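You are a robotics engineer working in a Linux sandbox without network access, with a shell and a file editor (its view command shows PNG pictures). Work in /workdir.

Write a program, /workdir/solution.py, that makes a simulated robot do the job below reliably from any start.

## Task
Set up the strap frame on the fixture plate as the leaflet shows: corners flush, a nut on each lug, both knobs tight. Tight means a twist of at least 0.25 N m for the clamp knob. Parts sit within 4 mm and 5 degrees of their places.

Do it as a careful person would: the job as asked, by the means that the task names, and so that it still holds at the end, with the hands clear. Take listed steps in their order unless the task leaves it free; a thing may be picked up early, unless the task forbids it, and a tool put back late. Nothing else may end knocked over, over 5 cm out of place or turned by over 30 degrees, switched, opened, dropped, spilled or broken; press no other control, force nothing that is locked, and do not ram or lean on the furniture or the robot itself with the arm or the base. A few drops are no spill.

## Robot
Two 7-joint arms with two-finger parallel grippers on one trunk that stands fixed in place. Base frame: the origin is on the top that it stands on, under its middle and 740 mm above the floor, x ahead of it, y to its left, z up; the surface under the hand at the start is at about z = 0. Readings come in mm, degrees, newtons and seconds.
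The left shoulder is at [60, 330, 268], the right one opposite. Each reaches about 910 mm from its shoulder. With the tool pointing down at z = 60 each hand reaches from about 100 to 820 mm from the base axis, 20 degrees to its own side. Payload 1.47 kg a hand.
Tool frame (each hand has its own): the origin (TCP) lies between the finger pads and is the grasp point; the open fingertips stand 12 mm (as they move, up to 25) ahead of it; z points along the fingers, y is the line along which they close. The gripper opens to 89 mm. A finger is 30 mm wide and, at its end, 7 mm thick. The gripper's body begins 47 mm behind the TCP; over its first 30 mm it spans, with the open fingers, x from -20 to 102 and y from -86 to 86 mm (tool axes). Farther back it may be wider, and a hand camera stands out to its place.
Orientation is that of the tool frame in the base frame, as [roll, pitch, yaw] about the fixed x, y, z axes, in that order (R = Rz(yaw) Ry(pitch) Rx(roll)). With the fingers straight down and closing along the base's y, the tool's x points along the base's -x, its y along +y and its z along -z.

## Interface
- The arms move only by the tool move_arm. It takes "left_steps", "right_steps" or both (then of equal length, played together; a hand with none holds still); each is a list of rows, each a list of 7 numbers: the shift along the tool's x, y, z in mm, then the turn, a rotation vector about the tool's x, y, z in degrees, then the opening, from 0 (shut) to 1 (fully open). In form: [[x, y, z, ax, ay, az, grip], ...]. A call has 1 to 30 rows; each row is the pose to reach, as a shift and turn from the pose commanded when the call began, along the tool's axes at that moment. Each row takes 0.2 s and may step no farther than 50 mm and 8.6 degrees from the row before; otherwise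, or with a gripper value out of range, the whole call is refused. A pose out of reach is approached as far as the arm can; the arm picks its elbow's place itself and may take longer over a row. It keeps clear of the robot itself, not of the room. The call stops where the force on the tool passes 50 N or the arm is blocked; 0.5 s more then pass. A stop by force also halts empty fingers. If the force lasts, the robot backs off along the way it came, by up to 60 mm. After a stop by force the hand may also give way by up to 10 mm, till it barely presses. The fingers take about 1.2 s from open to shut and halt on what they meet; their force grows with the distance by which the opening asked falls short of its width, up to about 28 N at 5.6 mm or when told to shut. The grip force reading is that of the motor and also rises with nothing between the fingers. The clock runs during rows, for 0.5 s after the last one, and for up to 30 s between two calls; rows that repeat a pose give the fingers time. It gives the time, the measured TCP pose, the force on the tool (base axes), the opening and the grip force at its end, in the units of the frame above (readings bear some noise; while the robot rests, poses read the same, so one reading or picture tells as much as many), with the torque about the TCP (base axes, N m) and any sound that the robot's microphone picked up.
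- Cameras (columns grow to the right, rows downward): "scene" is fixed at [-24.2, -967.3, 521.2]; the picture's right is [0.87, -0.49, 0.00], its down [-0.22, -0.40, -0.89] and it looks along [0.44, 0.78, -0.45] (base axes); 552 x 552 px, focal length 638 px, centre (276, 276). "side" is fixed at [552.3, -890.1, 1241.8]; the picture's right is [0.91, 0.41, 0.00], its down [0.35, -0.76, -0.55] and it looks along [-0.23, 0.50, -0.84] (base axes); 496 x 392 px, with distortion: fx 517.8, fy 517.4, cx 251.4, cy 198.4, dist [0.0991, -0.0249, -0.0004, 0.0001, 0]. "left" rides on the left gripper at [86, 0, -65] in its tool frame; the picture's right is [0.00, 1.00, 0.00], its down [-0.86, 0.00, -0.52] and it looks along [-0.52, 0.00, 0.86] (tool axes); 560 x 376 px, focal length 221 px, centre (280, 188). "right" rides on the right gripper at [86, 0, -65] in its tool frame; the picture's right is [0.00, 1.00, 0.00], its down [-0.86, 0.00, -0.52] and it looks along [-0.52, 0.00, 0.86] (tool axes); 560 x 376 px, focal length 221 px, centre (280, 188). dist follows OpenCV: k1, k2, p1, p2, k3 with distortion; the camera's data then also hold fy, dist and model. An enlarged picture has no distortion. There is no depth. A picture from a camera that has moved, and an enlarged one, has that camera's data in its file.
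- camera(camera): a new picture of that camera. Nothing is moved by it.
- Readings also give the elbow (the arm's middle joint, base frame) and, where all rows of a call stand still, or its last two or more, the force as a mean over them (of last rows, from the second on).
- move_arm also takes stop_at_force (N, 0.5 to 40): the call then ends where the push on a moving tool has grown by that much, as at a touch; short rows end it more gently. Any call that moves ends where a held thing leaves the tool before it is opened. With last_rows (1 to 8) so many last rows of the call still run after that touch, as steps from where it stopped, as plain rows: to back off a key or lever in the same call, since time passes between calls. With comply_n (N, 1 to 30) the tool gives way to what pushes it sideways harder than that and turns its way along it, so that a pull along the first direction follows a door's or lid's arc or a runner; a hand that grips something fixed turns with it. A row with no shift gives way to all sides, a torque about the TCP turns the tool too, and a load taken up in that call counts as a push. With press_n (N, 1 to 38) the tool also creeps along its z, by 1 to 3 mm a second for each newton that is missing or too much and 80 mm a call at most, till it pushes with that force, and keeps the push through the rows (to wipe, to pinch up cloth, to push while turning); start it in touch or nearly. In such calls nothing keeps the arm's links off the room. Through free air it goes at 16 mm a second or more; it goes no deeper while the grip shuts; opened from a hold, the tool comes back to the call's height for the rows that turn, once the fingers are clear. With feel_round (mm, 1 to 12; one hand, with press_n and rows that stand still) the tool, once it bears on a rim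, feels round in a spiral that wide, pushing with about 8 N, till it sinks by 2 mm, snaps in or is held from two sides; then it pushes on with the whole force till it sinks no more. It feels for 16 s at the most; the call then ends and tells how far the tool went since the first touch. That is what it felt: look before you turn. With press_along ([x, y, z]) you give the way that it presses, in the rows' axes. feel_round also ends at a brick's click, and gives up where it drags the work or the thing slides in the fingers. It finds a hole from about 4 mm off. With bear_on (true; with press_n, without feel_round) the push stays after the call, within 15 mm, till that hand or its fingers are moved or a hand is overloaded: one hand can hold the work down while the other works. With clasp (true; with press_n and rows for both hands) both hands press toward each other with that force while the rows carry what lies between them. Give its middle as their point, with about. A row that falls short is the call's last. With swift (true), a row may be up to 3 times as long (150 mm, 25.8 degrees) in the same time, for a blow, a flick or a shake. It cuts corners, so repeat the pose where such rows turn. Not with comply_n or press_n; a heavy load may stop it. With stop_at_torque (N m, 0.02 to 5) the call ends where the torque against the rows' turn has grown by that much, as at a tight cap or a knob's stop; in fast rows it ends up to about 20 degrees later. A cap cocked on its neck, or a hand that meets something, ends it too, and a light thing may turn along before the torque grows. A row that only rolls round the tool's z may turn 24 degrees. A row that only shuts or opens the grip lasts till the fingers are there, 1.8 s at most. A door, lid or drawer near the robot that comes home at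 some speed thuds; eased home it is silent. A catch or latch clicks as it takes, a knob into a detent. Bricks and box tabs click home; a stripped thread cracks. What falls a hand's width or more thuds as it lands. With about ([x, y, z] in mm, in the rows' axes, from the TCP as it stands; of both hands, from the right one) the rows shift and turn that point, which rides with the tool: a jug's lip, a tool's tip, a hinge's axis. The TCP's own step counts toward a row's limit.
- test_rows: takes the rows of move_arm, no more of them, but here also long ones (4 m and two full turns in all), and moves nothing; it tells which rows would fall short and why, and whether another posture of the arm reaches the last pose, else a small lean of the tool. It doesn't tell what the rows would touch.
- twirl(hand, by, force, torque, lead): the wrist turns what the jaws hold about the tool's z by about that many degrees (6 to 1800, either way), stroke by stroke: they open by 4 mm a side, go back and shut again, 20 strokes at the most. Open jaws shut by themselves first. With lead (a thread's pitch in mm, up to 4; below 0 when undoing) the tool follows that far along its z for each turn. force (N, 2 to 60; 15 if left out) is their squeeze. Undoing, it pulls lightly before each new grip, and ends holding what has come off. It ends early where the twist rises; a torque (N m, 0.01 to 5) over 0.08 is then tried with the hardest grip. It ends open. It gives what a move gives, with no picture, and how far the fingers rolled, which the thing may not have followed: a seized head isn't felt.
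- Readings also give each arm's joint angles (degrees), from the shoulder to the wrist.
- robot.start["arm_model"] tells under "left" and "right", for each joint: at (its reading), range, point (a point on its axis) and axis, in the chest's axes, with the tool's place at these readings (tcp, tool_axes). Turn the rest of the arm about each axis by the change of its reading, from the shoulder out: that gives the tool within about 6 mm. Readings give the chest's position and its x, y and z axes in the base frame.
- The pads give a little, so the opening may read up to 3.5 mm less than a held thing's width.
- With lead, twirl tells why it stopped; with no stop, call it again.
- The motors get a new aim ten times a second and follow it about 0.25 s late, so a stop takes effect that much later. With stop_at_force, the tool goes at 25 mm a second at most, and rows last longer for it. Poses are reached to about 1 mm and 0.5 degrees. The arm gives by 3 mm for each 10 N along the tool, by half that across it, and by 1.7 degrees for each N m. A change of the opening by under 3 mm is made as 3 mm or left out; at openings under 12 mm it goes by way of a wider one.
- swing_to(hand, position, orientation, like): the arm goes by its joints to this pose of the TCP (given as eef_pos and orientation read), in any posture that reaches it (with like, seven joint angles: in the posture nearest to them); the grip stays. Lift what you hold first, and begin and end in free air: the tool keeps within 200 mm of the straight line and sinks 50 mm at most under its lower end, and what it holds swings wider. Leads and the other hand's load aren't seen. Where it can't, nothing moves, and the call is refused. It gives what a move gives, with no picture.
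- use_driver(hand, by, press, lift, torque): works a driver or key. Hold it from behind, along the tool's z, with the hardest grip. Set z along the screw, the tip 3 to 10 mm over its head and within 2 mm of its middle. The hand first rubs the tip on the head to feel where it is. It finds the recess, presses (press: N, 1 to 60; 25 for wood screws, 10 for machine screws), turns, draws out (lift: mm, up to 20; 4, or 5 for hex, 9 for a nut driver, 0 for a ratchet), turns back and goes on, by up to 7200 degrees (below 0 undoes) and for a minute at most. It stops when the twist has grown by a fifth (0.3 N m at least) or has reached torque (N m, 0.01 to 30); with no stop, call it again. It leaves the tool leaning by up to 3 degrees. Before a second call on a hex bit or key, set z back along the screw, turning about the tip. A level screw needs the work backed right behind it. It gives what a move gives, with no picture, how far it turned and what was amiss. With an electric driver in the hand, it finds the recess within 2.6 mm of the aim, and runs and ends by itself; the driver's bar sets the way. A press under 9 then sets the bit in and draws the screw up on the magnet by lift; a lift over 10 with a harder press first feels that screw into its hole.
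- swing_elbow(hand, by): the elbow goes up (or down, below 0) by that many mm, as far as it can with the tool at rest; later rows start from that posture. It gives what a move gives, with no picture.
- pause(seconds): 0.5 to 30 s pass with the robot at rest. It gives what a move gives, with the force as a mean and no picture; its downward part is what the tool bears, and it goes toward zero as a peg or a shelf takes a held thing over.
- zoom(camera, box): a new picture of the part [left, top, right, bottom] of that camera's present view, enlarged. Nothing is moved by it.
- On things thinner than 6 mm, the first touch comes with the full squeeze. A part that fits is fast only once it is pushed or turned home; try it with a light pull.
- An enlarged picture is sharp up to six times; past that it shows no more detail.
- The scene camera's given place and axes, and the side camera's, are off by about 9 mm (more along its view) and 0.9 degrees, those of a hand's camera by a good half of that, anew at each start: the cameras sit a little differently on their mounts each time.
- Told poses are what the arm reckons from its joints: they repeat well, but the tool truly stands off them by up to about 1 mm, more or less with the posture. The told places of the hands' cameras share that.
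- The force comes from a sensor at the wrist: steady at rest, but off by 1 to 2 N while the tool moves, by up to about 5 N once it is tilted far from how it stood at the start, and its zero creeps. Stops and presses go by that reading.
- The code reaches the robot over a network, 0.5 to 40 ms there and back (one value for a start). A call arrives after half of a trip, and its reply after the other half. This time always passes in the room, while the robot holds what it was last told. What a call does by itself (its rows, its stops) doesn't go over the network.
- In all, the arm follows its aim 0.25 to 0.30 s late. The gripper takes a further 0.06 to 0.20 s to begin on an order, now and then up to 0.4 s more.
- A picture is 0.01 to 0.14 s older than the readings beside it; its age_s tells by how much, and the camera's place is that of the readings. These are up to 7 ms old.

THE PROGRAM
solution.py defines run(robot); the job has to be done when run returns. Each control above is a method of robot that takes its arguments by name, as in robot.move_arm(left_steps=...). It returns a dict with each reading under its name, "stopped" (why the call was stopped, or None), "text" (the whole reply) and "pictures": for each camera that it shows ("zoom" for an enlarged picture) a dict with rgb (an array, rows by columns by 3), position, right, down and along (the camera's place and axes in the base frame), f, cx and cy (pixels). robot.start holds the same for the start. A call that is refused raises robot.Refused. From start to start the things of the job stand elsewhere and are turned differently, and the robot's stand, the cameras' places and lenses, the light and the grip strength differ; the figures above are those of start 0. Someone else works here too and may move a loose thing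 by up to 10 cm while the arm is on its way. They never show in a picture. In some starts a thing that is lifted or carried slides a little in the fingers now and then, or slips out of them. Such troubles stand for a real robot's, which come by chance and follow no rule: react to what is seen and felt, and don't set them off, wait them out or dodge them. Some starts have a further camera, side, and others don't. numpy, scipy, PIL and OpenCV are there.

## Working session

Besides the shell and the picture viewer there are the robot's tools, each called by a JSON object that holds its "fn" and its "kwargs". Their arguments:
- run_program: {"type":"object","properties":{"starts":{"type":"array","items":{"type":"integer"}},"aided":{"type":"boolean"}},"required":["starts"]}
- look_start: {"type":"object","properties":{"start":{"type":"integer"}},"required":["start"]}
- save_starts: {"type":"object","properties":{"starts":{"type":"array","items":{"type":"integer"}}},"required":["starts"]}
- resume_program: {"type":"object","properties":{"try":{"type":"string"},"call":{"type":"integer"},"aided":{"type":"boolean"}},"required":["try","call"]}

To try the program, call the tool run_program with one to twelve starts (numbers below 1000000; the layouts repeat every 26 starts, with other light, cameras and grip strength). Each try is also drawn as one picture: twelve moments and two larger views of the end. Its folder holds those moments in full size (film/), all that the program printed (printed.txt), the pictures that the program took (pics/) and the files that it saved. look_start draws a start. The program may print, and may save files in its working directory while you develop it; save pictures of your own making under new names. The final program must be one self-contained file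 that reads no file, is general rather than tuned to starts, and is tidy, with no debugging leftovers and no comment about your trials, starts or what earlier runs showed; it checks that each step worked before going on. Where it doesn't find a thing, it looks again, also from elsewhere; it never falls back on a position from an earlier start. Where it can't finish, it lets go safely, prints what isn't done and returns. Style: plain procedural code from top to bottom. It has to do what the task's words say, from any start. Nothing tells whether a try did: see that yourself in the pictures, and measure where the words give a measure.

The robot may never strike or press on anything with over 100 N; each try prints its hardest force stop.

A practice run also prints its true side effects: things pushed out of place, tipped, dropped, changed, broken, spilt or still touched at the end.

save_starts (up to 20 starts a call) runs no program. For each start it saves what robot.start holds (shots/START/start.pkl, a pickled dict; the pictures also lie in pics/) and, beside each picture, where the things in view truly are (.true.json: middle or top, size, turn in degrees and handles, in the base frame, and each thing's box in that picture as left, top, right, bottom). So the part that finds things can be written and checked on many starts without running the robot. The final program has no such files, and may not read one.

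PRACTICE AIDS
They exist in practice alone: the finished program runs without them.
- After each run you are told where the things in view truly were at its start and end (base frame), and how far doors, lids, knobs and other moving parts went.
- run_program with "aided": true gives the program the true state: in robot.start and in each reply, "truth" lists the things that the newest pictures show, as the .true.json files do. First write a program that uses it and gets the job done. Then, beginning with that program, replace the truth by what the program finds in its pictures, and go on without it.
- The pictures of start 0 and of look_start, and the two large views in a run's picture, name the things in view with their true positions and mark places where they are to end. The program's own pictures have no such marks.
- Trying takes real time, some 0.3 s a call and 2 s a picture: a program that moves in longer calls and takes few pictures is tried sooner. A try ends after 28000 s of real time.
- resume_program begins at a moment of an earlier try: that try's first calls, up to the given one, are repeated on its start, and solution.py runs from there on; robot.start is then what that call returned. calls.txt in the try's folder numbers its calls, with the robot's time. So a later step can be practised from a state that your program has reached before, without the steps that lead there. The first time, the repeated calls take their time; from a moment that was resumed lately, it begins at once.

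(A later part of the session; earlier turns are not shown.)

```bash
cd /workdir && cat dev/p1_shapes.py; cat dev/debug.py; cat dev/probe.py
```

```text
"""Sets up the strap frame on the fixture plate, in the order of the leaflet.

Lengths are in mm and angles in degrees. A pose is a 4 x 4 matrix. A thing is a dict with its
kind and its pose; a kind's own origin lies under its middle, with z up as it is fitted.
"""
from functools import partial
from itertools import combinations
from types import SimpleNamespace

import cv2
import numpy as np
from numpy.linalg import inv, norm
from scipy.ndimage import binary_closing, binary_dilation, binary_opening, distance_transform_edt, maximum_filter1d
from scipy.optimize import least_squares
from scipy.sparse.csgraph import dijkstra
from scipy.spatial import ConvexHull, cKDTree
from scipy.spatial.transform import Rotation

job = SimpleNamespace()


class Trouble(Exception):
    """A step did not work."""


class Hopeless(Exception):
    """The job cannot be finished."""


# ---------------------------------------------------------------- poses

def turn(rotvec):
    return Rotation.from_rotvec(rotvec, degrees=True).as_matrix()


def rotvec_of(axes):
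    return Rotation.from_matrix(axes).as_rotvec(degrees=True)


def pose(place=(0, 0, 0), axes=np.eye(3)):
    T = np.eye(4)
    T[:3, :3], T[:3, 3] = axes, place
    return T


def flat(x, y, z=0, yaw=0):
    return pose((x, y, z), turn((0, 0, yaw)))


def raised(T, height):
    return flat(0, 0, height) @ T


def apply(T, points):
    return np.asarray(points) @ T[:3, :3].T + T[:3, 3]


def backed(T, distance):
    """A tool's pose moved up, square to the line on which the fingers close."""
    way = (0, 0, 1) - T[2, 1] * T[:3, 1]
    return pose(distance * way / norm(way)) @ T


def apart(A, B):
    """The distance and the angle between two poses."""
    return norm(A[:3, 3] - B[:3, 3]), norm(rotvec_of(A[:3, :3] @ B[:3, :3].T))


def heading(direction):
    return np.degrees(np.arctan2(direction[1], direction[0]))


def lean(T):
    """The angle between a pose's z and the vertical."""
    return np.degrees(np.arccos(np.clip(T[..., 2, 2], -1, 1)))


def hand_axes(yaw, tilt):
    """Fingers down, the camera on the side opposite to yaw and lifted by tilt."""
    return turn((0, 0, yaw)) @ turn((0, tilt, 0)) @ np.diag((-1.0, 1.0, -1.0))


# ---------------------------------------------------------------- shapes

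def box(xs, ys, zs):
    return np.array([(x, y, z) for x in xs for y in ys for z in zs], float)


def lathe(*profile, sides=40, at=(0, 0)):
    angles = np.arange(sides) * 2 * np.pi / sides
    return np.array([(at[0] + r * np.cos(a), at[1] + r * np.sin(a), z) for r, z in profile for a in angles])


def star_grip():
    angles = np.radians([lobe + off for lobe in range(0, 360, 60) for off in (-12, -6, 0, 6, 12)])
    radii = 18.3 + 1.7 * np.cos(6 * angles)
    return np.array([((r - inset) * np.cos(a), (r - inset) * np.sin(a), z)
                     for inset, z in ((0, 14.3), (0, 24.3), (3, 27.3)) for a, r in zip(angles, radii)])


def planes_of(piece):
    return np.unique(ConvexHull(piece).equations.round(5), axis=0)


def skin_of(piece, step):
    """Points spread over the surface of a convex piece."""
    points = []
    for a, b, c in piece[ConvexHull(piece).simplices]:
        n = int(max(norm(b - a), norm(c - a), norm(c - b)) / step) + 1
        u, v = np.nonzero(np.add.outer(np.arange(n + 1), np.arange(n + 1)) <= n)
        points.append(a + np.outer(u, b - a) / n + np.outer(v, c - a) / n)
    points = np.vstack(points)
    return points[np.unique(np.rint(points / step * 1.5), axis=0, return_index=True)[1]]


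def by_y(points):
    return np.asfortranarray(points[points[:, 1].argsort()])


def shape(pieces, rims=(), step=1.5, skin=3.0):
    """A model made of convex pieces, with its edges sampled; a hole's rim is its corners and the way it faces."""
    lines = [(a, b, facing, facing) for rim, facing in rims for a, b in zip(rim, np.roll(rim, 1, axis=0))]
    for piece in pieces:
        hull = ConvexHull(piece)
        for face, neighbours in enumerate(hull.neighbors):
            for corner, other in enumerate(neighbours):
                n1, n2 = hull.equations[face, :3], hull.equations[other, :3]
                if other > face and n1 @ n2 < 0.9999:
                    lines.append((*piece[np.delete(hull.simplices[face], corner)], n1, n2))
    edges = []
    for a, b, n1, n2 in lines:
        n = max(1, round(norm(b - a) / step))
        edges += [(a + (b - a) * (k + 0.5) / n, (b - a) / n, n1, n2) for k in range(n)]
    point, along, n1, n2 = np.array(edges, float).transpose(1, 0, 2)
    corners, bend = np.vstack(pieces), (n1 * n2).sum(1)
    middle = (corners.min(0) + corners.max(0)) / 2
    return dict(pieces=pieces, hulls=[planes_of(piece) for piece in pieces], corners=corners, middle=middle,
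                radius=norm(corners - middle, axis=1).max(), bounds=(corners.min(0), corners.max(0)),
                skin=np.vstack([skin_of(piece, skin) for piece in pieces] + [point[bend < 0.82]]),
                point=point, along=along, n1=n1, n2=n2,
                crease=np.where(bend > 0.99999, 1.0, np.where(bend < 0.82, 0.5, 0.0)))


def hole(at, z, radius, facing=1):
    return lathe((radius * 1.008, z), sides=24, at=at), (0, 0, facing)


def drilled(piece, radius, step=1.5):
    return shape([piece], [hole((0, 0), piece[:, 2].max(), radius), hole((0, 0), 0, radius, -1)], step)


def square_tube(length):
    arc = np.radians((0, 30, 60, 90))
    piece = np.array([(x, side * (10 + 2.5 * np.cos(a)), 12.5 + up * (10 + 2.5 * np.sin(a)))
                      for x in (-length / 2, length / 2) for side in (-1, 1) for up in (-1, 1) for a in arc])
    return shape([piece], [(box((end * length / 2,), (-10.5, 10.5), (2, 23))[[0, 1, 3, 2]], (end, 0, 0))
                           for end in (-1, 1)])


PLATE_TOP, STUD_TOP, PIN_TOP = 18, 50, 34
HOLES = [(x, y) for x in (-75, -25, 25, 75) for y in (-125, -75, -25, 25, 75, 125)]
STUDS = [(0, 50), (0, -50)]
PINS = [(25, 125), (-25, -125)]

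SHAPES = {
    'plate': shape([box((-100, 100), (-150, 150), (-PLATE_TOP, 0))], [hole(at, 0, 8) for at in HOLES], 3, 4),
    'plate fittings': shape([lathe((4.9, 0), (4.9, 48.5), (3.4, STUD_TOP), sides=16, at=at) for at in STUDS]
                            + [box((-12, 12), (side * 150, side * 172), (-PLATE_TOP, -8)) for side in (-1, 1)]
                            + [box((-98, -91), (-140, 140), (0, 0.3))]),
    'rack': shape([box((-52, 52), (-85, 85), (0, 15))],
                  [hole((x, y), 15, 8.4) for x in (-28, 28) for y in (-56, 0, 56)], 3),
    'rail': shape([box((-29, 29), (-109, 109), (0, 4)), box((-9, 9), (-102, 102), (4, 15))], step=3),
    'leaflet': shape([np.vstack([box((0, 4), (-214, 214), (2,)), box((139, 143), (-214, 214), (271,))])], (), 8, 12),
    'wall': shape([box((470, 500), (-900, 900), (0, 600))], (), 300, 30),
    'column': shape([lathe((64, 0), (64, 12), sides=24), lathe((50, 12), (50, 190), sides=24),
                     lathe((62, 190), (62, 330), sides=24), box((-100, -40), (-35, 35), (0, 70))], (), 20, 8),
    'stand': shape([lathe((52, 0), (52, 135), sides=24), lathe((30, 135), (30, 400), sides=12)], (), 20, 8),
    'clutter': shape([box((-7, 7), (-7, 7), (-120, 0))], (), 20, 7),
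    'stop pin': shape([lathe((5.7, 0), (7.7, 1.8), (7.7, 11)),
                       lathe((11.7, 11), (12.5, 12), (12.5, 39.1), (10.5, 42))]),
    'locating pin': shape([lathe((5.7, 0), (7.85, 2), (7.85, 14.2)), lathe((5.2, 14.2), (5.2, 18), (4, 20)),
                           lathe((4, 18), (4, 42.7), (2, 48))], step=1),
    'long tube': square_tube(208),
    'short tube': square_tube(72),
    'lug': drilled(box((-29, 29), (-20, 20), (0, 6)), 5.7),
    'nut': drilled(lathe((9.82, 0), (9.82, 9), sides=6), 4.2, 1),
    'bar': drilled(box((-62, 62), (-11, 11), (0, 10)), 5.6, 2),
    'washer': drilled(lathe((13.4, 0), (14, 0.6), (14, 4.4), (13.4, 5)), 6.2, 1),
    'knob': shape([star_grip(), lathe((9.4, 0), (9.4, 14.3))]),
}


def lying(kind, rotvec, period, level, slack=0):
    """A way to lie on a level top. After the period's turn it looks the same, at the level's height it is
    looked for, and let go within the slack's angle of it, it falls into it."""
    axes, model = turn(rotvec), SHAPES[kind]
    place = -axes @ model['middle']
    place[2] = -(model['corners'] @ axes[2]).min()
    return SimpleNamespace(pose=pose(place, axes), period=period, level=level, slack=slack)


COLOURS = {'rack': 'wood', 'rail': 'any', 'bar': 'blue', 'knob': 'red', 'stop pin': 'black', 'locating pin': 'brass'}

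# For each kind, in the order in which they are looked for: the ways that it can lie, the fitted way first.
WAYS = {kind: [lying(kind, *way) for way in ways] for kind, *ways in (
    ('rack', ((0, 0, 0), 180, 14)),
    ('rail', ((0, 0, 0), 180, 3)),
    ('bar', ((0, 0, 0), 180, 9, 56), ((90, 0, 0), 180, 20)),
    ('knob', ((0, 0, 0), 60, 23, 12), ((-55, 0, 0), 360, 17, 28), ((90, 0, 0), 360, 19), ((180, 0, 0), 60, 12, 20)),
    ('long tube', ((0, 0, 0), 180, 22, 30)),
    ('stop pin', ((0, 0, 0), 1, 36, 5), ((0, 90, 0), 360, 13, 25), ((180, 0, 0), 1, 27, 12)),
    ('locating pin', ((0, 0, 0), 1, 11, 8), ((0, 99.7, 0), 360, 6, 40)),
    ('lug', ((0, 0, 0), 180, 5, 60)),
    ('short tube', ((0, 0, 0), 180, 22, 30), ((0, 90, 0), 90, 68)),
    ('washer', ((0, 0, 0), 1, 4, 60), ((90, 0, 0), 180, 18)),
    ('nut', ((0, 0, 0), 60, 8, 56), ((90, 0, 0), 180, 9)))}

# For parts that look the same when rolled about their x: by what angle.
ROLLS = {'long tube': 90, 'short tube': 90, 'lug': 180, 'nut': 180, 'bar': 180, 'washer': 180}


def righted(kind, T):
    """Of the poses in which a kind fills the same space as in T, the one that is most nearly upright."""
    middle, rolls = pose(SHAPES[kind]['middle']), range(0, 360, ROLLS.get(kind, 360))
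    return min((T @ middle @ pose(axes=turn((roll, 0, 0))) @ inv(middle) for roll in rolls), key=lean)


# The leaflet's steps: the kind and its place on the plate.
PLAN = ([('stop pin', flat(x, y, -12)) for x in (75, -75) for y in (75, -75)]
        + [('locating pin', flat(x, y, -14)) for x, y in PINS]
        + [('long tube', flat(x, 0, 0, 90)) for x in (50, -50)]
        + [('short tube', flat(0, y)) for y in (91.2, -91.2)]
        + [('lug', flat(x, y)) for x, y in PINS]
        + [('nut', flat(x, y, 6)) for x, y in PINS]
        + [('bar', flat(x, y, 25)) for x, y in STUDS]
        + [('washer', flat(x, y, 35)) for x, y in STUDS]
        + [('knob', flat(x, y, 40)) for x, y in STUDS])


def finger_reach(width):
    """How far the fingertips stand ahead of the TCP; they swing on an arc."""
    return np.sqrt(52.6 ** 2 - ((width - 20) / 2) ** 2) - 27.3


def finger_boxes(inner, outer):
    """Both fingers as (low, high) corners in the tool's frame, for all openings from inner to outer."""
    tip, back = finger_reach(np.clip(20, inner, outer)), min(finger_reach(inner), finger_reach(outer))
    sections = ((15, 7, back - 41, tip), (9, 14, back - 41, tip - 7.7), (14, 24, back - 54, tip - 41),
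                (13, 43, -75, back - 54))
    return [np.sort([(-half, side * inner / 2, low), (half, side * (outer / 2 + thick), high)], axis=0)
            for half, thick, low, high in sections for side in (-1, 1)]


BODY_BOXES = [np.array(corners, float) for corners in (
    ((-25, -50, -75), (25, 50, -47)), ((-54, -50, -150), (40, 50, -72)), ((20, -24, -115), (103, 24, -47)),
    ((-46, -46, -290), (46, 46, -150)))]


# ======== dev only
import time as _time, pickle as _pickle, os as _os, traceback as _tb
np.set_printoptions(suppress=True, linewidth=200, precision=1)
_D = dict(n=0, t0=_time.time(), k=0, depth=0)
def say(*a):
    print('%4d %5.0f' % (_D['n'], _time.time() - _D['t0']), *a, file=open('say.txt', 'a'))
def _P(T):
    if T is None: return None
    return '[%.1f %.1f %.1f|y%.1f L%.1f]' % (*T[:3, 3], heading(T[:, 1]) - 90, min(lean(T), 180 - lean(T)))
def _keep(tag, obj):
    _D['k'] += 1
    _os.makedirs('d', exist_ok=True)
    _pickle.dump(obj, open('d/%03d_%s.pkl' % (_D['k'], tag), 'wb'))
    return _D['k']
def _slim(views): return [dict(v, cache={}) for v in views]
def _state(): return {k: v for k, v in job.__dict__.items() if k not in ('robot', 'reading')}
class _Spy:
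    def __init__(s, robot): s.r, s.start, s.Refused = robot, robot.start, robot.Refused
    def __getattr__(s, name):
        def f(**kw):
            _D['n'] += 1
            try: r = getattr(s.r, name)(**kw)
            except s.Refused as x:
                say('   REFUSED', name, x); raise
            h = kw.get('hand') or ('left' if 'left_steps' in kw else 'right')
            if name == 'test_rows' and 'short' in r['text']: say('   test_rows', r['text'][:300])
            if name in ('move_arm', 'swing_to', 'twirl'):
                opt = {k: v for k, v in kw.items() if not k.endswith('steps') and k not in ('hand', 'position', 'orientation', 'like')}
                say('     ', name[:5], h[0], np.array(r[h + '_eef_pos']), 'F', np.array(r[h + '_contact_force']), 'w', r[h + '_grip_width'], r[h + '_grip_force'], 't%.0f' % r['t'], opt or '', r['stopped'] or '',
                    np.round(np.array(r[h + '_joint angles']) - kw['like']) if 'like' in kw and np.abs(np.array(r[h + '_joint angles']) - kw['like']).max() > 12 else '')
                if name == 'twirl' or 'feel_round' in kw: say('   TEXT', [l for l in r['text'].split('\n') if not l.startswith(('left_', 'right_', 'chest', 't:'))], r[h + '_moment'], r[h + '_joint angles'])
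            return r
        return f
def _wrap(name, after=None, before=None):
    f = globals()[name]
    def g(*a, **kw):
        if before: before(*a, **kw)
        r = f(*a, **kw)
        if after: after(r, *a, **kw)
        return r
    globals()[name] = g
def _fit_after(r, views, kind, T, spread, others=(), axes=np.eye(3), rounds=4):
    import sys
    who = sys._getframe(2).f_code.co_name
    if len(views) == 1 and sys._getframe(3).f_code.co_name != 'find' and who in ('sight', 'check_hold', 'plate_seen', 'inspect', '<genexpr>'):
        m = SHAPES[kind]['middle']
        k = _keep(who, dict(views=_slim(views[:1] if len(views) < 2 else [dict(views[0], rgb=None)]), kind=kind, T0=T, T=r[0], spread=spread, others=[o for o in others if o['kind'] != 'clutter'], axes=axes, share=r[1], tint=job.table_tint))
        say('   fit', k, who, kind, 'share %.2f' % r[1], 'd', axes.T @ (apply(r[0], m) - apply(T, m)), axes.T @ rotvec_of(r[0][:3, :3] @ T[:3, :3].T))
_wrap('fit', _fit_after)
_wrap('calibrate', lambda r, v, p: say('calibrate', len(v), _P(r), job.camera_fix[v[0]['hand']][:3, 3], _keep('cal', dict(views=_slim(v), plate=p))))
_wrap('map_bench', lambda r, v: say('stock', _keep('stock', dict(views=_slim(v), job=_state(), start={k: x for k, x in job.robot.start.items() if k != 'pictures'})), *['%s %.2f %s;' % (t['kind'], t.get('sure', 1), _P(t['pose'])) for t in job.things if t['kind'] in WAYS and 'step' not in t], sum(t['kind'] == 'clutter' for t in job.things)))
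def _ts_before(views, region, last_seen=()):
    _D['had'] = [(t, 'step' in t) for t in parts()]
    if np.ptp(region[1]) < 800: _D['tk'] = _keep('take', dict(views=_slim(views), region=region, last_seen=last_seen, job=_state()))
def _ts_after(r, views, region, last_seen=()):
    if np.ptp(region[1]) < 800:
        had = [t for t, _ in _D['had']]; d = lambda t: '%s %.2f %s;' % (t['kind'], t['sure'], _P(t['pose']))
        say('find', _D['tk'], '%dv r%.0f' % (len(views), np.ptp(region[1]) / 2), 'NEW', *map(d, without(parts(), *had)), *['GONE ' + t['kind'] + _P(t['pose']) for t in without(had, *parts())], *['SHIFTED ' + d(t) for t, f in _D['had'] if f and 'step' not in t])
_wrap('take_stock', _ts_after, _ts_before)
_wrap('set_aside', before=lambda t: say('ASIDE', t['kind'], _P(t['pose'])))
def _plan_after(r, t, g, centred=False):
    say('plan', t['kind'], _P(t['pose']), '%.0fs' % (_time.time() - _D['tp']), r and '%s cost %.1f w%.0f pick %s -> %s tool %s open %.0f/%.0f hover %.1f' % (r.hand, r.cost, r.width, _P(r.pick.pose @ r.grip), _P(r.place.pose), _P(r.place.pose @ r.grip), r.pick.opening, r.place.opening, r.place.hover), '' if r else _keep('noplan', _state()))
_wrap('plan_move', _plan_after, lambda *a, **k: _D.update(tp=_time.time()))
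_wrap('fit_part', before=lambda k: (say('STEP', k, PLAN[k][0], PLAN[k][1][:2, 3], _keep('step', _state()))))
_wrap('travel', lambda r, h, T: r or say('   NO ROUTE', h, _P(T)))
_init = Trouble.__init__
class _Enough(Exception): pass
def _trouble(s, *a):
    say('TROUBLE', *a); _init(s, *a); _D['troubles'] = _D.get('troubles', 0) + 1
    if _D['troubles'] > _MAX_TROUBLES: raise _Enough
Trouble.__init__ = _trouble
def _survey_before():
    _D['surveys'] = _D.get('surveys', 0) + 1
    if _D['surveys'] > _MAX_SURVEYS: raise _Enough
_wrap('survey', before=_survey_before)
_MAX_TROUBLES, _MAX_SURVEYS = 14, 4
_wrap('settle', before=lambda h, T, r: say('         err', (tool(h) - T)[:3, 3], '%.1f' % apart(tool(h), T)[1]) if not r['stopped'] else None)
_wrap('inspect', lambda r, v, t, g, reach: say('misfit' if reach < 5 else '   review', t['kind'], '%.2f' % r[1], (r[0] - g)[:3, 3], '%.1f' % misfit(dict(t, pose=r[0]), g)[1]) if reach < 5 or r[1] < 0.45 or max(misfit(dict(t, pose=r[0]), g)) > 2 else None)
_run = run
def run(robot):
    try: _run(_Spy(robot))
    except _Enough: print('dev limit')
    except Exception:
        say(_tb.format_exc()); raise
    say('END')
_RES = '/workdir/dev/resume.txt'
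if _os.path.exists(_RES):
    import glob as _glob
    _r, _k = open(_RES).read().split()
    def _load(pat): return _pickle.load(open(sorted(_glob.glob(f'/workdir/runs/{_r}/d/{pat}'))[0], 'rb'))
    def get_ready(robot):
        now = dict(robot.start)
        robot.start = dict(_load('*stock*')['start'])
        job.__dict__.update(_load('%03d_step*' % int(_k)), robot=robot, reading=dict(robot.start, **now))
        for hand in SIDES: job.aim[hand] = tool(hand)
        for t in job.things:
            if 'place' in t: t['step'] = min((k for k in range(len(PLAN)) if PLAN[k][0] == t['kind']), key=lambda k: norm((PLAN[k][1] - t['place'])[:2, 3]))
        job.shaken, job.surveys, job.unfound, job.mishaps = False, 0, 0, []
    find_plate = first_survey = lambda: None
_wrap('carry', lambda r, h, T: r or say('   NO ROUTE low', h, _P(T)))
_wrap('low_path', lambda r, h, T: r is None or say('   low path', len(r), 'z %.0f..%.0f' % (r[:, 2, 3].min(), r[:, 2, 3].max())))
_DROPS = '/workdir/dev/drops.txt'
if _os.path.exists(_DROPS):
    _rng = np.random.default_rng(); _dropped = set(); _carry = carry; _MAX_TROUBLES = 40
    def carry(hand, T):
        import sys
        step = open_steps()[0]
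        if not _dropped:
            _D['plan'] = eval(open(_DROPS).read(), dict(rng=_rng)); _dropped.add(-1); say('DROPS', _D['plan'])
        path = low_path(hand, T) if step in _D['plan'] and step not in _dropped and sys._getframe(2).f_code.co_name == 'seat' else None
        if path is None or len(path) < 6: return _carry(hand, T)
        _dropped.add(step); move(hand, path[0], step=25); steps = steps_through(path)
        w = np.array([1 + 9 * on_plate(dict(job.held, pose=P @ job.held['in_hand']), 0) for P in steps[3:]], float)
        k = _rng.choice(len(w), p=w / w.sum()) + 1
        for j in range(0, k - 4, 20): move(hand, *steps[j:min(j + 20, k - 4)])
        rows = rows_through(hand, steps[max(0, k - 4):k + 3])
        for row in rows[hand + '_steps'][-3:]: row[6] = min(1, (job.held['width'] + 12) / 89)
        say('DROP', job.held['kind'], _P(steps[k + 1]), 'plate xy', apply(inv(plate_pose()), steps[k + 1][:3, 3]))
        call('move_arm', **rows); job.aim[hand] = tool(hand); set_grip(hand, 0)
def run(robot):
    s = robot.start
    print({k: s[k] for k in s if k in ('t', 'stopped') or k.endswith(('eef_pos', 'contact_force', 'grip_width'))})
```

```bash
cd /workdir && cat solution.py | tail -50; cat /tmp/lim.py; cat /tmp/why.py; cat dev/t_lib.py dev/t_grip.py; ls runs | tail -20
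```

```text
    def get_ready(robot):
        now = dict(robot.start)
        robot.start = dict(_load('*stock*')['start'])
        job.__dict__.update(_load('%03d_step*' % int(_k)), robot=robot, reading=dict(robot.start, **now))
        for hand in SIDES: job.aim[hand] = tool(hand)
        for t in job.things:
            if 'place' in t: t['step'] = min((k for k in range(len(PLAN)) if PLAN[k][0] == t['kind']), key=lambda k: norm((PLAN[k][1] - t['place'])[:2, 3]))
        job.shaken, job.surveys, job.unfound, job.mishaps = False, 0, 0, []
    find_plate = first_survey = lambda: None
_wrap('carry', lambda r, h, T: r or say('   NO ROUTE low', h, _P(T)))
_wrap('low_path', lambda r, h, T: r is None or say('   low path', len(r), 'z %.0f..%.0f' % (r[:, 2, 3].min(), r[:, 2, 3].max())))
_DROPS = '/workdir/dev/drops.txt'
if _os.path.exists(_DROPS):
    _rng = np.random.default_rng(); _dropped = set(); _carry = carry; _MAX_TROUBLES = 40
    def carry(hand, T):
        import sys
        step = open_steps()[0]
        if not _dropped:
            _D['plan'] = eval(open(_DROPS).read(), dict(rng=_rng)); _dropped.add(-1); say('DROPS', _D['plan'])
        path = low_path(hand, T) if step in _D['plan'] and step not in _dropped and sys._getframe(2).f_code.co_name == 'seat' else None
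        if path is None or len(path) < 6: return _carry(hand, T)
        _dropped.add(step); move(hand, path[0], step=25); steps = steps_through(path)
        w = np.array([1 + 9 * on_plate(dict(job.held, pose=P @ job.held['in_hand']), 0) for P in steps[3:]], float)
        k = _rng.choice(len(w), p=w / w.sum()) + 1
        for j in range(0, k - 4, 20): move(hand, *steps[j:min(j + 20, k - 4)])
        rows = rows_through(hand, steps[max(0, k - 4):k + 3])
        for row in rows[hand + '_steps'][-3:]: row[6] = min(1, (job.held['width'] + 12) / 89)
        say('DROP', job.held['kind'], _P(steps[k + 1]), 'plate xy', apply(inv(plate_pose()), steps[k + 1][:3, 3]))
        call('move_arm', **rows); job.aim[hand] = tool(hand); set_grip(hand, 0)
def run(robot):
    get_ready(_Spy(robot))
    base = np.array((60, -330, 0)); data = []; rng = np.random.default_rng(1)
    def test(hand, poses):
        rows = inv(job.aim[hand]) @ np.array(poses)
        return robot.test_rows(**{hand + '_steps': [[*map(float, row[:3, 3]), *map(float, rotvec_of(row[:3, :3])), 0.35] for row in rows]})['text']
    for hand, n in (('left', 420), ('right', 260)):
        use(hand); rise(hand); set_grip(hand, 31)
        say('AT', hand, travel(hand, pose((330, -280, 160), hand_axes(-177, -20))), job.reading['left_joint angles'], job.reading['right_joint angles'])
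        for k in range(n):
            bearing = rng.uniform(-45, 110) if hand == 'left' else rng.uniform(-100, 100)
            u = turn((0, 0, bearing)) @ X
            yaw, tilt = bearing + 180 + rng.uniform(-60, 60), rng.uniform(-45, 0)
            if k % 3 == 0: yaw, tilt = yaw - 180, rng.uniform(20, 60)
            z = rng.choice((29, 29, 45, 80, 150))
            A = hand_axes(yaw, tilt); far, P = (pose(base + r * u + z * Z, A) for r in (290, 50))
            if postures(hand, [far])[1][0] < 5: continue
            mid = steps_through([job.aim[hand], far], 400)
            t = test(hand, [mid[len(mid) // 2], far, P])
            data.append((hand, bearing, yaw, tilt, z, t))
    _pickle.dump((data, _state(), job.reading['right_joint angles']), open('limits.pkl', 'wb'))
exec(open('/workdir/dev/t_lib.py').read())
import re
get('031_start22','stock'); get('031_start22',162)
data,st,ja=pickle.load(open('/workdir/runs/039_start22/limits.pkl','rb'))
base=np.array((60,-330,0)); rows=[]
for hand,b,yaw,tilt,z,t in data:
    m=re.search(r'row ([\d, ]+) \(row (\d): ([^;]*); short by ([\d.]+) mm and ([\d.]+)',t)
    if not m: print('?',t); continue
    if m[2]!='3': continue
    r=50+float(m[4]); u=turn((0,0,b))@X; P=pose(base+r*u+z*Z,hand_axes(yaw,tilt))
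    rows.append((hand,b,yaw,tilt,z,m[3],r,float(m[5]),P))
print(len(data),len(rows))
pickle.dump(rows,open('/tmp/lim.pkl','wb'))
for hand in SIDES:
  print(hand)
  for h,b,yaw,tilt,z,why,r,ang,P in sorted([x for x in rows if x[0]==hand],key=lambda x:(x[4],x[3])):
    d=lambda p: norm((P@(*p,1)-(60,-330,0,0))[:2])
    if z<50: print('b%4.0f dy%4.0f t%3.0f z%3.0f %s r%4.0f a%.0f | w150 %3.0f w250 %3.0f cam %3.0f'%(b,(yaw-b+90)%360-90,tilt,z,why[-5:],r,ang,d((0,0,-150)),d((0,0,-250)),d((86,0,-65))))
exec(open('/workdir/dev/t_lib.py').read())
get('031_start22','stock'); get('031_start22',162)
th=[t for t in loose('nut')][0]; print(P_(th['pose'])); job.reading={'left_grip_width':0,'right_grip_width':0}
print([ (t['kind'],middle_of(t).round()) for t in near(th,job.things,100)])
print(job.robot.start['arm_model']['right']['range'])
points=obstacles(th); rows=[]
for aim in aims(th):
    variants=list(grips('nut',aim,(0,5,-5,9,-9,12,-12)))
    for c,T in aim.picks:
        ok=[(g,room_at(T@g,aim.width,points)) for _,g in variants]; ok=[o for o in ok if o[1]]
        if not ok: continue
        P=T@ok[0][0]; out=[]
        for hand in SIDES:
            above,ra=postures(hand,[overhead(P)]); below,r=postures(hand,[P],above)
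            lc=links_clear; links_clear=lambda h,p,j:np.ones(len(p),bool)
            a2,ra2=postures(hand,[overhead(P)]); b2,r2=postures(hand,[P],a2); links_clear=lc
            out.append('%s %3.0f %3.0f (%3.0f %3.0f)'%(hand[0],ra[0],r[0],ra2[0],r2[0]))
        w=P@(0,0,-260,1)
        rows.append((aim.width,Q_(P),w[:3].round(),*out,b2[0].round()))
for r in rows:
    if r[2][0]>170: print(*r)
import sys,pickle,time,os,json,glob
exec(''.join(open('/workdir/dev/'+f).read() for f in('p1_shapes.py','p2_vision.py','p2b_search.py','p2c_find.py','p3_arm.py','p4_job.py')))
from PIL import Image
np.set_printoptions(suppress=True,linewidth=170,precision=2)
exec('def crop'+open('/workdir/dev/t_off.py').read().split('def crop')[1])
def rundir(r): return sorted(glob.glob(f'/workdir/runs/{r}*'))[-1] if not os.path.isdir(f'/workdir/runs/{r}') else f'/workdir/runs/{r}'
def get(r,k):
    f=sorted(glob.glob(rundir(r)+'/d/'+('%03d_*'%k if isinstance(k,int) else '*'+k+'*')))[0]; d=pickle.load(open(f,'rb'))
    if 'job' in d: job.__dict__.update(d['job'])
    if 'things' in d: job.__dict__.update(d)
    for t in getattr(job,'things',[]):
        if 'place' in t: t['step'] = min((k for k in range(len(PLAN)) if PLAN[k][0] == t['kind']), key=lambda k: norm((PLAN[k][1] - t['place'])[:2, 3]))
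    if getattr(job,'things',None) and job.things[0]['kind']=='plate' and not any(t['kind']=='wall' for t in job.things): job.things.insert(2,dict(kind='wall',pose=job.things[0]['pose']))
    if 'tint' in d: job.table_tint=d['tint']
    if 'start' in d: job.robot=SimpleNamespace(start=d['start'])
    return d
def P_(T): return '[%.1f %.1f %.1f|y%.1f L%.1f]' % (*T[:3, 3], heading(T[:, 1]) - 90, lean(T))
def show(r):
    return r and '%s cost %.1f w%.0f pick %s -> %s tool %s open %.0f/%.0f hover %.1f grip %s' % (r.hand, r.cost, r.width, Q_(r.pick.pose @ r.grip), P_(r.place.pose), Q_(r.place.pose @ r.grip), r.pick.opening, r.place.opening, r.place.hover, apply(r.grip,(0,0,finger_reach(r.width))).round(1))
def Q_(T): return '[%.0f %.0f %.0f|y%.0f L%.0f%s]' % (*T[:3, 3], heading(T[:, 1]) - 90, lean(-T), 'u' if T[2,0]>0 else 'd')
def plan_for(thing,step):
    t=time.time(); goals=[(0,T) for T in twins(thing['kind'],plate_pose()@PLAN[step][1])]
    p=plan_move(thing,lambda h,g:goals,thing['kind']=='knob'); how='fit'; t1=time.time()
    if not p: p=plan_set_down(thing); how='ASIDE'
    print(' ',thing['kind'],P_(thing['pose']),how,'%.0f+%.0fs'%(t1-t,time.time()-t1),show(p),flush=True); return p
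# how often a part dropped along its carry has no grip
exec(open('/workdir/dev/t_lib.py').read())
rng=np.random.default_rng(int(sys.argv[1]))
def one(th,p,step):
    hand=p.hand; at=p.pick.pose@p.grip
    job.aim={hand:backed(at,50)}; job.reading={hand+'_grip_width':p.width}
    th['in_hand']=inv(p.grip); old=th['pose']; th['pose']=backed(at,50)@th['in_hand']; job.held=th
    T=raised(raised(p.place.pose,LEAD_IN[th['kind']]+p.place.hover)@p.grip,22); path=low_path(hand,T); job.held=None; th['pose']=old
    return path
for r in sys.argv[2:]:
    get(r,'stock'); job.mishaps=[]; job.refused=[]; job.held=None; print(r,flush=True)
    for step,(kind,place) in enumerate(PLAN):
        c=loose(kind)
        if not c: continue
        th=max(c,key=lambda t:t['sure']); goals=[(0,T) for T in twins(kind,plate_pose()@place)]
        p=plan_move(th,lambda h,g:goals,kind=='knob')
        path=p and one(th,p,step)
        if path is not None:
            xs,ys=(np.arange(l,h,CELL) for l,h in BENCH); H=relief(all_but(th),xs,ys)
            for _ in range(1):
                P=path[rng.integers(len(path))]@th['in_hand']; m=SHAPES[kind]
                ways=[w for w in WAYS[kind] if w.slack>20]; w=ways[rng.integers(len(ways))]
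                ax=turn((0,0,rng.uniform(0,360)))@w.pose[:3,:3]
                a,mid=come_to_rest(m,ax[None],(apply(P,m['middle'])[:2]+rng.normal(0,18,2))[None],(xs,ys,H),rng)
                old=th['pose']; th['pose']=righted(kind,pose(mid[0],Rotation.from_matrix(a[0]).as_matrix())@pose(-m['middle']))
                t=time.time(); q=not cover_of(th) and plan_move(th,lambda h,g:goals,kind=='knob'); how='fit'
                if not q: q=plan_set_down(th); how='aside' if q else 'NONE'
                print('  ',step,kind,P_(inv(plate_pose())@th['pose']),how,'%.0fs'%(time.time()-t),flush=True)
                if not q: pickle.dump(dict(job={k:v for k,v in job.__dict__.items() if k!='robot'},start=job.robot.start,th=th,step=step),open(f'/tmp/none_{r}_{step}_{sys.argv[1]}.pkl','wb'))
                th['pose']=old
        th.update(step=step,pose=p.place.pose if p else plate_pose()@place)
030_start14
030_start15
030_start16
030_start17
030_start18
030_start19
030_start20
030_start21
030_start22
031_start13
031_start15
031_start22
032_start15
033_start15
034_start15
035_start15
036_start15
037_start15
038_start22
039_start22
```

```bash
cd /workdir && export OMP_NUM_THREADS=1; python /tmp/lim.py | head -150; python /tmp/why.py | head -60; ls runs/031_start22 runs/039_start22
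```

```text
357 346
left
b  35 dy 135 t-45 z 29  body r 109 a0 | w150 198 w250 265 cam 200
b  44 dy 134 t-44 z 29  body r 107 a0 | w150 195 w250 260 cam 197
b  60 dy 171 t-44 z 29  body r  96 a0 | w150 199 w250 268 cam 202
b  11 dy 211 t-44 z 29  body r 109 a0 | w150 205 w250 272 cam 208
b  69 dy 133 t-42 z 29  body r 101 a0 | w150 185 w250 248 cam 191
b   4 dy 203 t-37 z 29  body r 105 a0 | w150 191 w250 250 cam 209
b  50 dy 124 t-37 z 29  body r 107 a0 | w150 174 w250 227 cam 190
b  16 dy 233 t-36 z 29  body r 112 a0 | w150 179 w250 232 cam 197
b  57 dy 138 t-35 z 29  body r 104 a0 | w150 177 w250 231 cam 197
b  27 dy 202 t-34 z 29  body r 101 a0 | w150 183 w250 238 cam 205
b  71 dy 130 t-31 z 29  body r 101 a0 | w150 162 w250 208 cam 189
b   6 dy 206 t-31 z 29  body r 106 a0 | w150 178 w250 227 cam 208
b   4 dy 210 t-29 z 29  body r 107 a0 | w150 173 w250 220 cam 206
b  12 dy 174 t-28 z 29  body r  99 a0 | w150 170 w250 218 cam 205
b  21 dy 219 t-27 z 29  body r 108 a0 | w150 165 w250 207 cam 202
b  45 dy 185 t-26 z 29  body r  94 a0 | w150 160 w250 204 cam 200
b  10 dy 185 t-26 z 29  body r  98 a0 | w150 163 w250 206 cam 203
b  27 dy 221 t-25 z 29  body r 107 a0 | w150 159 w250 198 cam 199
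b  47 dy 189 t-25 z 29  body r  92 a0 | w150 154 w250 195 cam 197
b  71 dy 154 t-23 z 29  body r  97 a0 | w150 152 w250 190 cam 196
b  32 dy 132 t-22 z 29 r arm r 110 a0 | w150 153 w250 186 cam 195
b  17 dy 134 t-20 z 29 r arm r 133 a0 | w150 172 w250 200 cam 217
b  45 dy 195 t-19 z 29  body r  95 a0 | w150 142 w250 173 cam 196
b  26 dy 216 t-15 z 29  body r 105 a0 | w150 139 w250 164 cam 195
b  69 dy 120 t-15 z 29  body r 124 a0 | w150 148 w250 167 cam 195
b  53 dy 166 t-12 z 29  body r 105 a0 | w150 136 w250 157 cam 201
b  78 dy 158 t-12 z 29  body r 104 a0 | w150 133 w250 153 cam 198
b  66 dy 236 t-11 z 29  body r 169 a0 | w150 186 w250 199 cam 237
b  21 dy 206 t-10 z 29 r arm r 125 a0 | w150 150 w250 166 cam 216
b  44 dy 237 t-10 z 29  body r 116 a0 | w150 132 w250 145 cam 187
b  49 dy 145 t -9 z 29 r arm r 112 a0 | w150 133 w250 147 cam 198
b  30 dy 201 t -9 z 29 r arm r 118 a0 | w150 141 w250 157 cam 210
b  65 dy 207 t -9 z 29  body r 109 a0 | w150 130 w250 144 cam 198
b  52 dy 162 t -9 z 29  body r 112 a0 | w150 133 w250 148 cam 204
b  48 dy 189 t -8 z 29  body r 112 a0 | w150 132 w250 146 cam 205
b  28 dy 209 t -7 z 29 r arm r 129 a0 | w150 146 w250 158 cam 216
b  41 dy 158 t -7 z 29 r arm r 122 a0 | w150 140 w250 151 cam 211
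b  -1 dy 209 t -7 z 29 r arm r 170 a0 | w150 185 w250 195 cam 255
b  30 dy 142 t -7 z 29 r arm r 146 a0 | w150 160 w250 169 cam 227
b  39 dy 164 t -6 z 29 r arm r 126 a0 | w150 141 w250 151 cam 216
b  56 dy 172 t -6 z 29  body r 115 a0 | w150 130 w250 141 cam 207
b  48 dy 164 t -5 z 29 r arm r 117 a0 | w150 131 w250 140 cam 207
b  53 dy 218 t -3 z 29  body r 116 a0 | w150 122 w250 127 cam 194
b   2 dy 124 t -3 z 29 r arm r 188 a0 | w150 192 w250 194 cam 249
b   6 dy 233 t -2 z 29 r arm r 185 a0 | w150 187 w250 189 cam 248
b  59 dy 140 t -1 z 29 r arm r 119 a0 | w150 121 w250 123 cam 194
b  61 dy -41 t 21 z 29  body r 116 a0 | w150 160 w250 192 cam  82
b   4 dy  26 t 21 z 29  body r 139 a0 | w150 190 w250 225 cam  92
b  -1 dy  39 t 25 z 29  body r 124 a0 | w150 178 w250 217 cam  91
b  69 dy -19 t 25 z 29  body r 124 a0 | w150 186 w250 228 cam  79
b  54 dy   3 t 29 z 29  body r 121 a0 | w150 193 w250 241 cam  77
b  41 dy  -9 t 32 z 29  body r 116 a0 | w150 195 w250 248 cam  78
b  71 dy  28 t 47 z 29  body r  95 a0 | w150 199 w250 272 cam  86
b  61 dy -20 t 49 z 29  body r 101 a0 | w150 211 w250 286 cam  94
b  31 dy  -2 t 50 z 29  body r 101 a0 | w150 216 w250 293 cam  96
b  34 dy  15 t 52 z 29  body r 102 a0 | w150 219 w250 297 cam 100
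b  52 dy  -0 t 53 z 29  body r  98 a0 | w150 218 w250 299 cam  99
b  72 dy -41 t 54 z 29  body r 103 a0 | w150 210 w250 288 cam 105
b  34 dy   9 t 55 z 29  body r 101 a0 | w150 223 w250 305 cam 105
b  52 dy  36 t 56 z 29  body r 107 a0 | w150 220 w250 301 cam 112
b  42 dy  49 t 57 z 29  body r 111 a0 | w150 216 w250 295 cam 116
b  69 dy 160 t-45 z 45  body r 109 a0 | w150 212 w250 282 cam 213
b  87 dy 138 t-43 z 45  body r 103 a0 | w150 191 w250 256 cam 196
b   5 dy 214 t-43 z 45  body r 119 a0 | w150 211 w250 276 cam 216
b  36 dy 185 t-39 z 45  body r 107 a0 | w150 200 w250 263 cam 215
b  32 dy 237 t-32 z 45  body r 116 a0 | w150 173 w250 219 cam 197
b  20 dy 205 t-31 z 45  body r 115 a0 | w150 188 w250 238 cam 217
b  39 dy 168 t-29 z 45  body r 109 a0 | w150 181 w250 230 cam 215
b  48 dy 180 t-26 z 45  body r 102 a0 | w150 169 w250 213 cam 208
b  32 dy 145 t-25 z 45  body r 113 a0 | w150 170 w250 210 cam 208
b  36 dy 163 t-23 z 45  body r 109 a0 | w150 165 w250 203 cam 211
b  46 dy 227 t-22 z 45  body r 110 a0 | w150 155 w250 189 cam 197
b  49 dy 226 t-22 z 45  body r 109 a0 | w150 153 w250 186 cam 196
b   8 dy 233 t-20 z 45  body r 115 a0 | w150 151 w250 178 cam 195
b  15 dy 226 t-15 z 45 r arm r 116 a0 | w150 147 w250 169 cam 199
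b  46 dy 123 t-15 z 45 r arm r 125 a0 | w150 149 w250 168 cam 198
b  22 dy 234 t-14 z 45 r arm r 114 a0 | w150 139 w250 158 cam 190
b  44 dy 136 t-13 z 45 r arm r 121 a0 | w150 147 w250 165 cam 203
b  46 dy 221 t-12 z 45  body r 106 a0 | w150 132 w250 150 cam 191
b  56 dy 169 t-12 z 45  body r 105 a0 | w150 135 w250 154 cam 201
b  42 dy 167 t -9 z 45 r arm r 111 a0 | w150 135 w250 151 cam 205
b   8 dy 239 t -2 z 45 r arm r 180 a0 | w150 183 w250 185 cam 238
b  21 dy 189 t -2 z 45 r arm r 167 a0 | w150 171 w250 173 cam 254
b  42 dy 158 t -1 z 45 r arm r 143 a0 | w150 145 w250 146 cam 226
b  55 dy  20 t 23 z 45  body r 132 a0 | w150 188 w250 226 cam  83
b  36 dy  -3 t 29 z 45  body r 123 a0 | w150 195 w250 242 cam  79
b  24 dy  10 t 29 z 45  body r 125 a0 | w150 196 w250 244 cam  82
b  13 dy  -3 t 29 z 45  body r 127 a0 | w150 199 w250 248 cam  83
b  29 dy  51 t 29 z 45  body r 116 a0 | w150 172 w250 215 cam  94
b  59 dy -35 t 33 z 45  body r 110 a0 | w150 183 w250 234 cam  82
b  61 dy -18 t 33 z 45 r arm r 112 a0 | w150 192 w250 247 cam  79
b  13 dy  30 t 35 z 45  body r 118 a0 | w150 197 w250 252 cam  91
b   6 dy  35 t 38 z 45  body r 119 a0 | w150 202 w250 261 cam  98
b  62 dy   0 t 40 z 45  body r 104 a0 | w150 199 w250 263 cam  79
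b  45 dy   4 t 58 z 45  body r 107 a0 | w150 234 w250 318 cam 116
right
b -81 dy 204 t-44 z 29  body r  95 a0 | w150 195 w250 264 cam 198
b -10 dy 232 t-43 z 29  body r 113 a0 | w150 193 w250 256 cam 198
b -65 dy 176 t-43 z 29  body r  91 a0 | w150 192 w250 260 cam 198
b  76 dy 136 t-42 z 29  body r  98 a0 | w150 183 w250 246 cam 190
b -35 dy 186 t-41 z 29  body r 100 a0 | w150 198 w250 264 cam 207
b -64 dy 223 t-39 z 29  body r 103 a0 | w150 184 w250 244 cam 196
b  67 dy 204 t-39 z 29  body r  92 a0 | w150 183 w250 245 cam 195
b -12 dy 215 t-38 z 29  body r 110 a0 | w150 193 w250 252 cam 208
b -58 dy 180 t-38 z 29  body r  94 a0 | w150 185 w250 246 cam 202
b  65 dy 179 t-37 z 29  body r  92 a0 | w150 183 w250 243 cam 200
b -51 dy 138 t-37 z 29  body r 103 a0 | w150 181 w250 237 cam 197
b -79 dy 164 t-37 z 29  body r  86 a0 | w150 174 w250 234 cam 192
b -90 dy 213 t-35 z 29  body r  94 a0 | w150 173 w250 229 cam 194
b -37 dy 142 t-35 z 29  body r 104 a0 | w150 180 w250 235 cam 200
b  48 dy 191 t-35 z 29  body r  92 a0 | w150 177 w250 235 cam 199
b   2 dy 147 t-34 z 29  body r 108 a0 | w150 185 w250 240 cam 207
b -30 dy 176 t-33 z 29  body r  96 a0 | w150 178 w250 232 cam 203
b -16 dy 156 t-33 z 29  body r 104 a0 | w150 181 w250 235 cam 207
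b  51 dy 159 t-31 z 29  body r 101 a0 | w150 176 w250 227 cam 205
b -20 dy 163 t-30 z 29  body r 101 a0 | w150 175 w250 225 cam 206
b -45 dy 209 t-30 z 29  body r 104 a0 | w150 173 w250 221 cam 204
b   1 dy 174 t-29 z 29  body r 100 a0 | w150 173 w250 221 cam 207
b  55 dy 224 t-29 z 29  body r 110 a0 | w150 170 w250 214 cam 201
b  62 dy 163 t-24 z 29 lder) r 100 a0 | w150 160 w250 201 cam 203
b  10 dy 123 t-24 z 29 lder) r 130 a0 | w150 170 w250 203 cam 207
b  24 dy 146 t-22 z 29 lder) r 118 a0 | w150 167 w250 202 cam 212
b -77 dy 151 t-21 z 29  body r  94 a0 | w150 144 w250 180 cam 192
b   7 dy 175 t-21 z 29 lder) r 116 a0 | w150 168 w250 203 cam 219
b  76 dy 147 t-20 z 29 lder) r  97 a0 | w150 144 w250 177 cam 192
b -57 dy 159 t-20 z 29 lder) r  98 a0 | w150 147 w250 180 cam 198
b -58 dy 158 t-20 z 29 lder) r  98 a0 | w150 146 w250 179 cam 197
b  67 dy 153 t-19 z 29 lder) r  98 a0 | w150 144 w250 176 cam 195
b  46 dy 143 t-19 z 29  body r 106 a0 | w150 149 w250 179 cam 198
b  69 dy 210 t-19 z 29  body r 103 a0 | w150 147 w250 178 cam 198
b  79 dy 149 t-18 z 29  body r 106 a0 | w150 149 w250 179 cam 201
b -95 dy 147 t-17 z 29  body r 115 a0 | w150 153 w250 179 cam 207
b  46 dy 122 t-16 z 29 lder) r 134 a0 | w150 159 w250 179 cam 205
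b  29 dy 153 t-16 z 29  body r 116 a0 | w150 153 w250 179 cam 210
b -92 dy 172 t-16 z 29 lder) r 110 a0 | w150 150 w250 177 cam 210
b  74 dy 163 t-15 z 29  body r 118 a0 | w150 155 w250 180 cam 215
b  11 dy 181 t-14 z 29  body r 116 a0 | w150 153 w250 178 cam 215
b  26 dy 190 t-13 z 29 lder) r 122 a0 | w150 156 w250 178 cam 220
b -25 dy 224 t-13 z 29  body r 140 a0 | w150 166 w250 185 cam 222
b -71 dy 183 t-13 z 29  body r 127 a0 | w150 160 w250 182 cam 225
b   5 dy 150 t-12 z 29 lder) r 133 a0 | w150 161 w250 181 cam 223
b -31 dy 217 t-12 z 29  body r 138 a0 | w150 164 w250 183 cam 224
b  77 dy 158 t-11 z 29 lder) r 134 a0 | w150 162 w250 181 cam 227
b -75 dy 181 t-10 z 29  body r 139 a0 | w150 166 w250 184 cam 235
b -79 dy 207 t -9 z 29  body r 155 a0 | w150 177 w250 192 cam 244
b  27 dy 125 t -8 z 29 lder) r 158 a0 | w150 171 w250 181 cam 226
b  43 dy 218 t -8 z 29  body r 158 a0 | w150 175 w250 187 cam 239
b -92 dy 226 t -8 z 29  body r 167 a0 | w150 182 w250 193 cam 242
[155.4 -324.3 0.0|y2.9 L0.0]
[('wall', array([812., -20., 318.])), ('column', array([  42., -330.,  165.])), ('rack', array([ 290., -320.,    8.])), ('knob', array([ 215., -225.,   14.]))]
[[-175.0, 175.0], [-116.0, 118.0], [-175.0, 175.0], [-3.0, 181.0], [-175.0, 175.0], [-95.0, 178.0], [-175.0, 175.0]]
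17 [160 -324 28|y-177 L12d] [ 214. -321.  282.] l  -1  -1 ( 62  61) r   2  -1 (  2  -1) [   3. -112.    0.  177.    0.  105.    0.]
17 [158 -324 29|y-177 L18d] [ 238. -320.  276.] l  -1  -1 ( 59  59) r   6  -1 (  6  -1) [  3. -50.   0. 177.   0.  60.   0.]
17 [157 -324 30|y-177 L24d] [ 263. -319.  268.] l  -1  -1 ( 55  57) r  11  -1 ( 11  -1) [  3. -33.  -0. 177.   0.  55.   0.]
17 [156 -324 30|y-177 L30d] [ 286. -318.  255.] l  -1  -1 ( 50  55) r  15   0 ( 15   0) [  3. -22.  -0. 177.   0.  55.   0.]
19.6 [156 -325 29|y-207 L24d] [ 251. -373.  267.] l  -1  -1 ( -1  -1) r   9  -1 (  9  -1) [-11. -36.  -0. 177.   8.  56.  11.]
19.6 [156 -324 29|y-147 L24d] [ 245. -266.  267.] l  -1  -1 ( 79  67) r   9  -1 (  9  -1) [ 17. -36.   0. 177.  -8.  56. -10.]
17 [164 -324 29|y3 L48u] [ 357. -314.  203.] l  -1  -1 ( -1  42) r  -1  -1 ( -1  -1) [  -2.    3.    5.  161.   -0.   64. -171.]
19.6 [156 -325 31|y-207 L30d] [ 272. -384.  256.] l  -1  -1 ( -1  -1) r  14  -1 ( 14  -1) [-11. -24.  -1. 177.   9.  55.   8.]
19.6 [156 -324 31|y-147 L30d] [ 266. -253.  256.] l  -1  -1 ( 80  67) r  14  -1 ( 14  -1) [ 18. -24.   1. 177.  -8.  55.  -8.]
17 [167 -324 28|y3 L54u] [ 377. -313.  180.] l  -1  -1 ( -1  32) r  -1  -1 ( -1  -1) [ -14.   11.   17.  156.   -3.   68. -171.]
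17 [162 -334 28|y-57 L54u] [ 276. -511.  180.] l  -1  -1 ( -1  -1) r   2  -1 (  2  -1) [ -45.    6.    7.  163.   17.   65. -171.]
19.6 [166 -330 28|y-27 L54u] [ 353. -426.  181.] l  -1  -1 ( -1  -1) r  -1  -1 ( -1  -1) [ -30.    9.   12.  158.    7.   67. -171.]
runs/031_start22:
calls.txt
d
film
film.png
pics
printed.txt
say.txt
solution.py

runs/039_start22:
calls.txt
film
film.png
limits.pkl
pics
printed.txt
say.txt
solution.py
```

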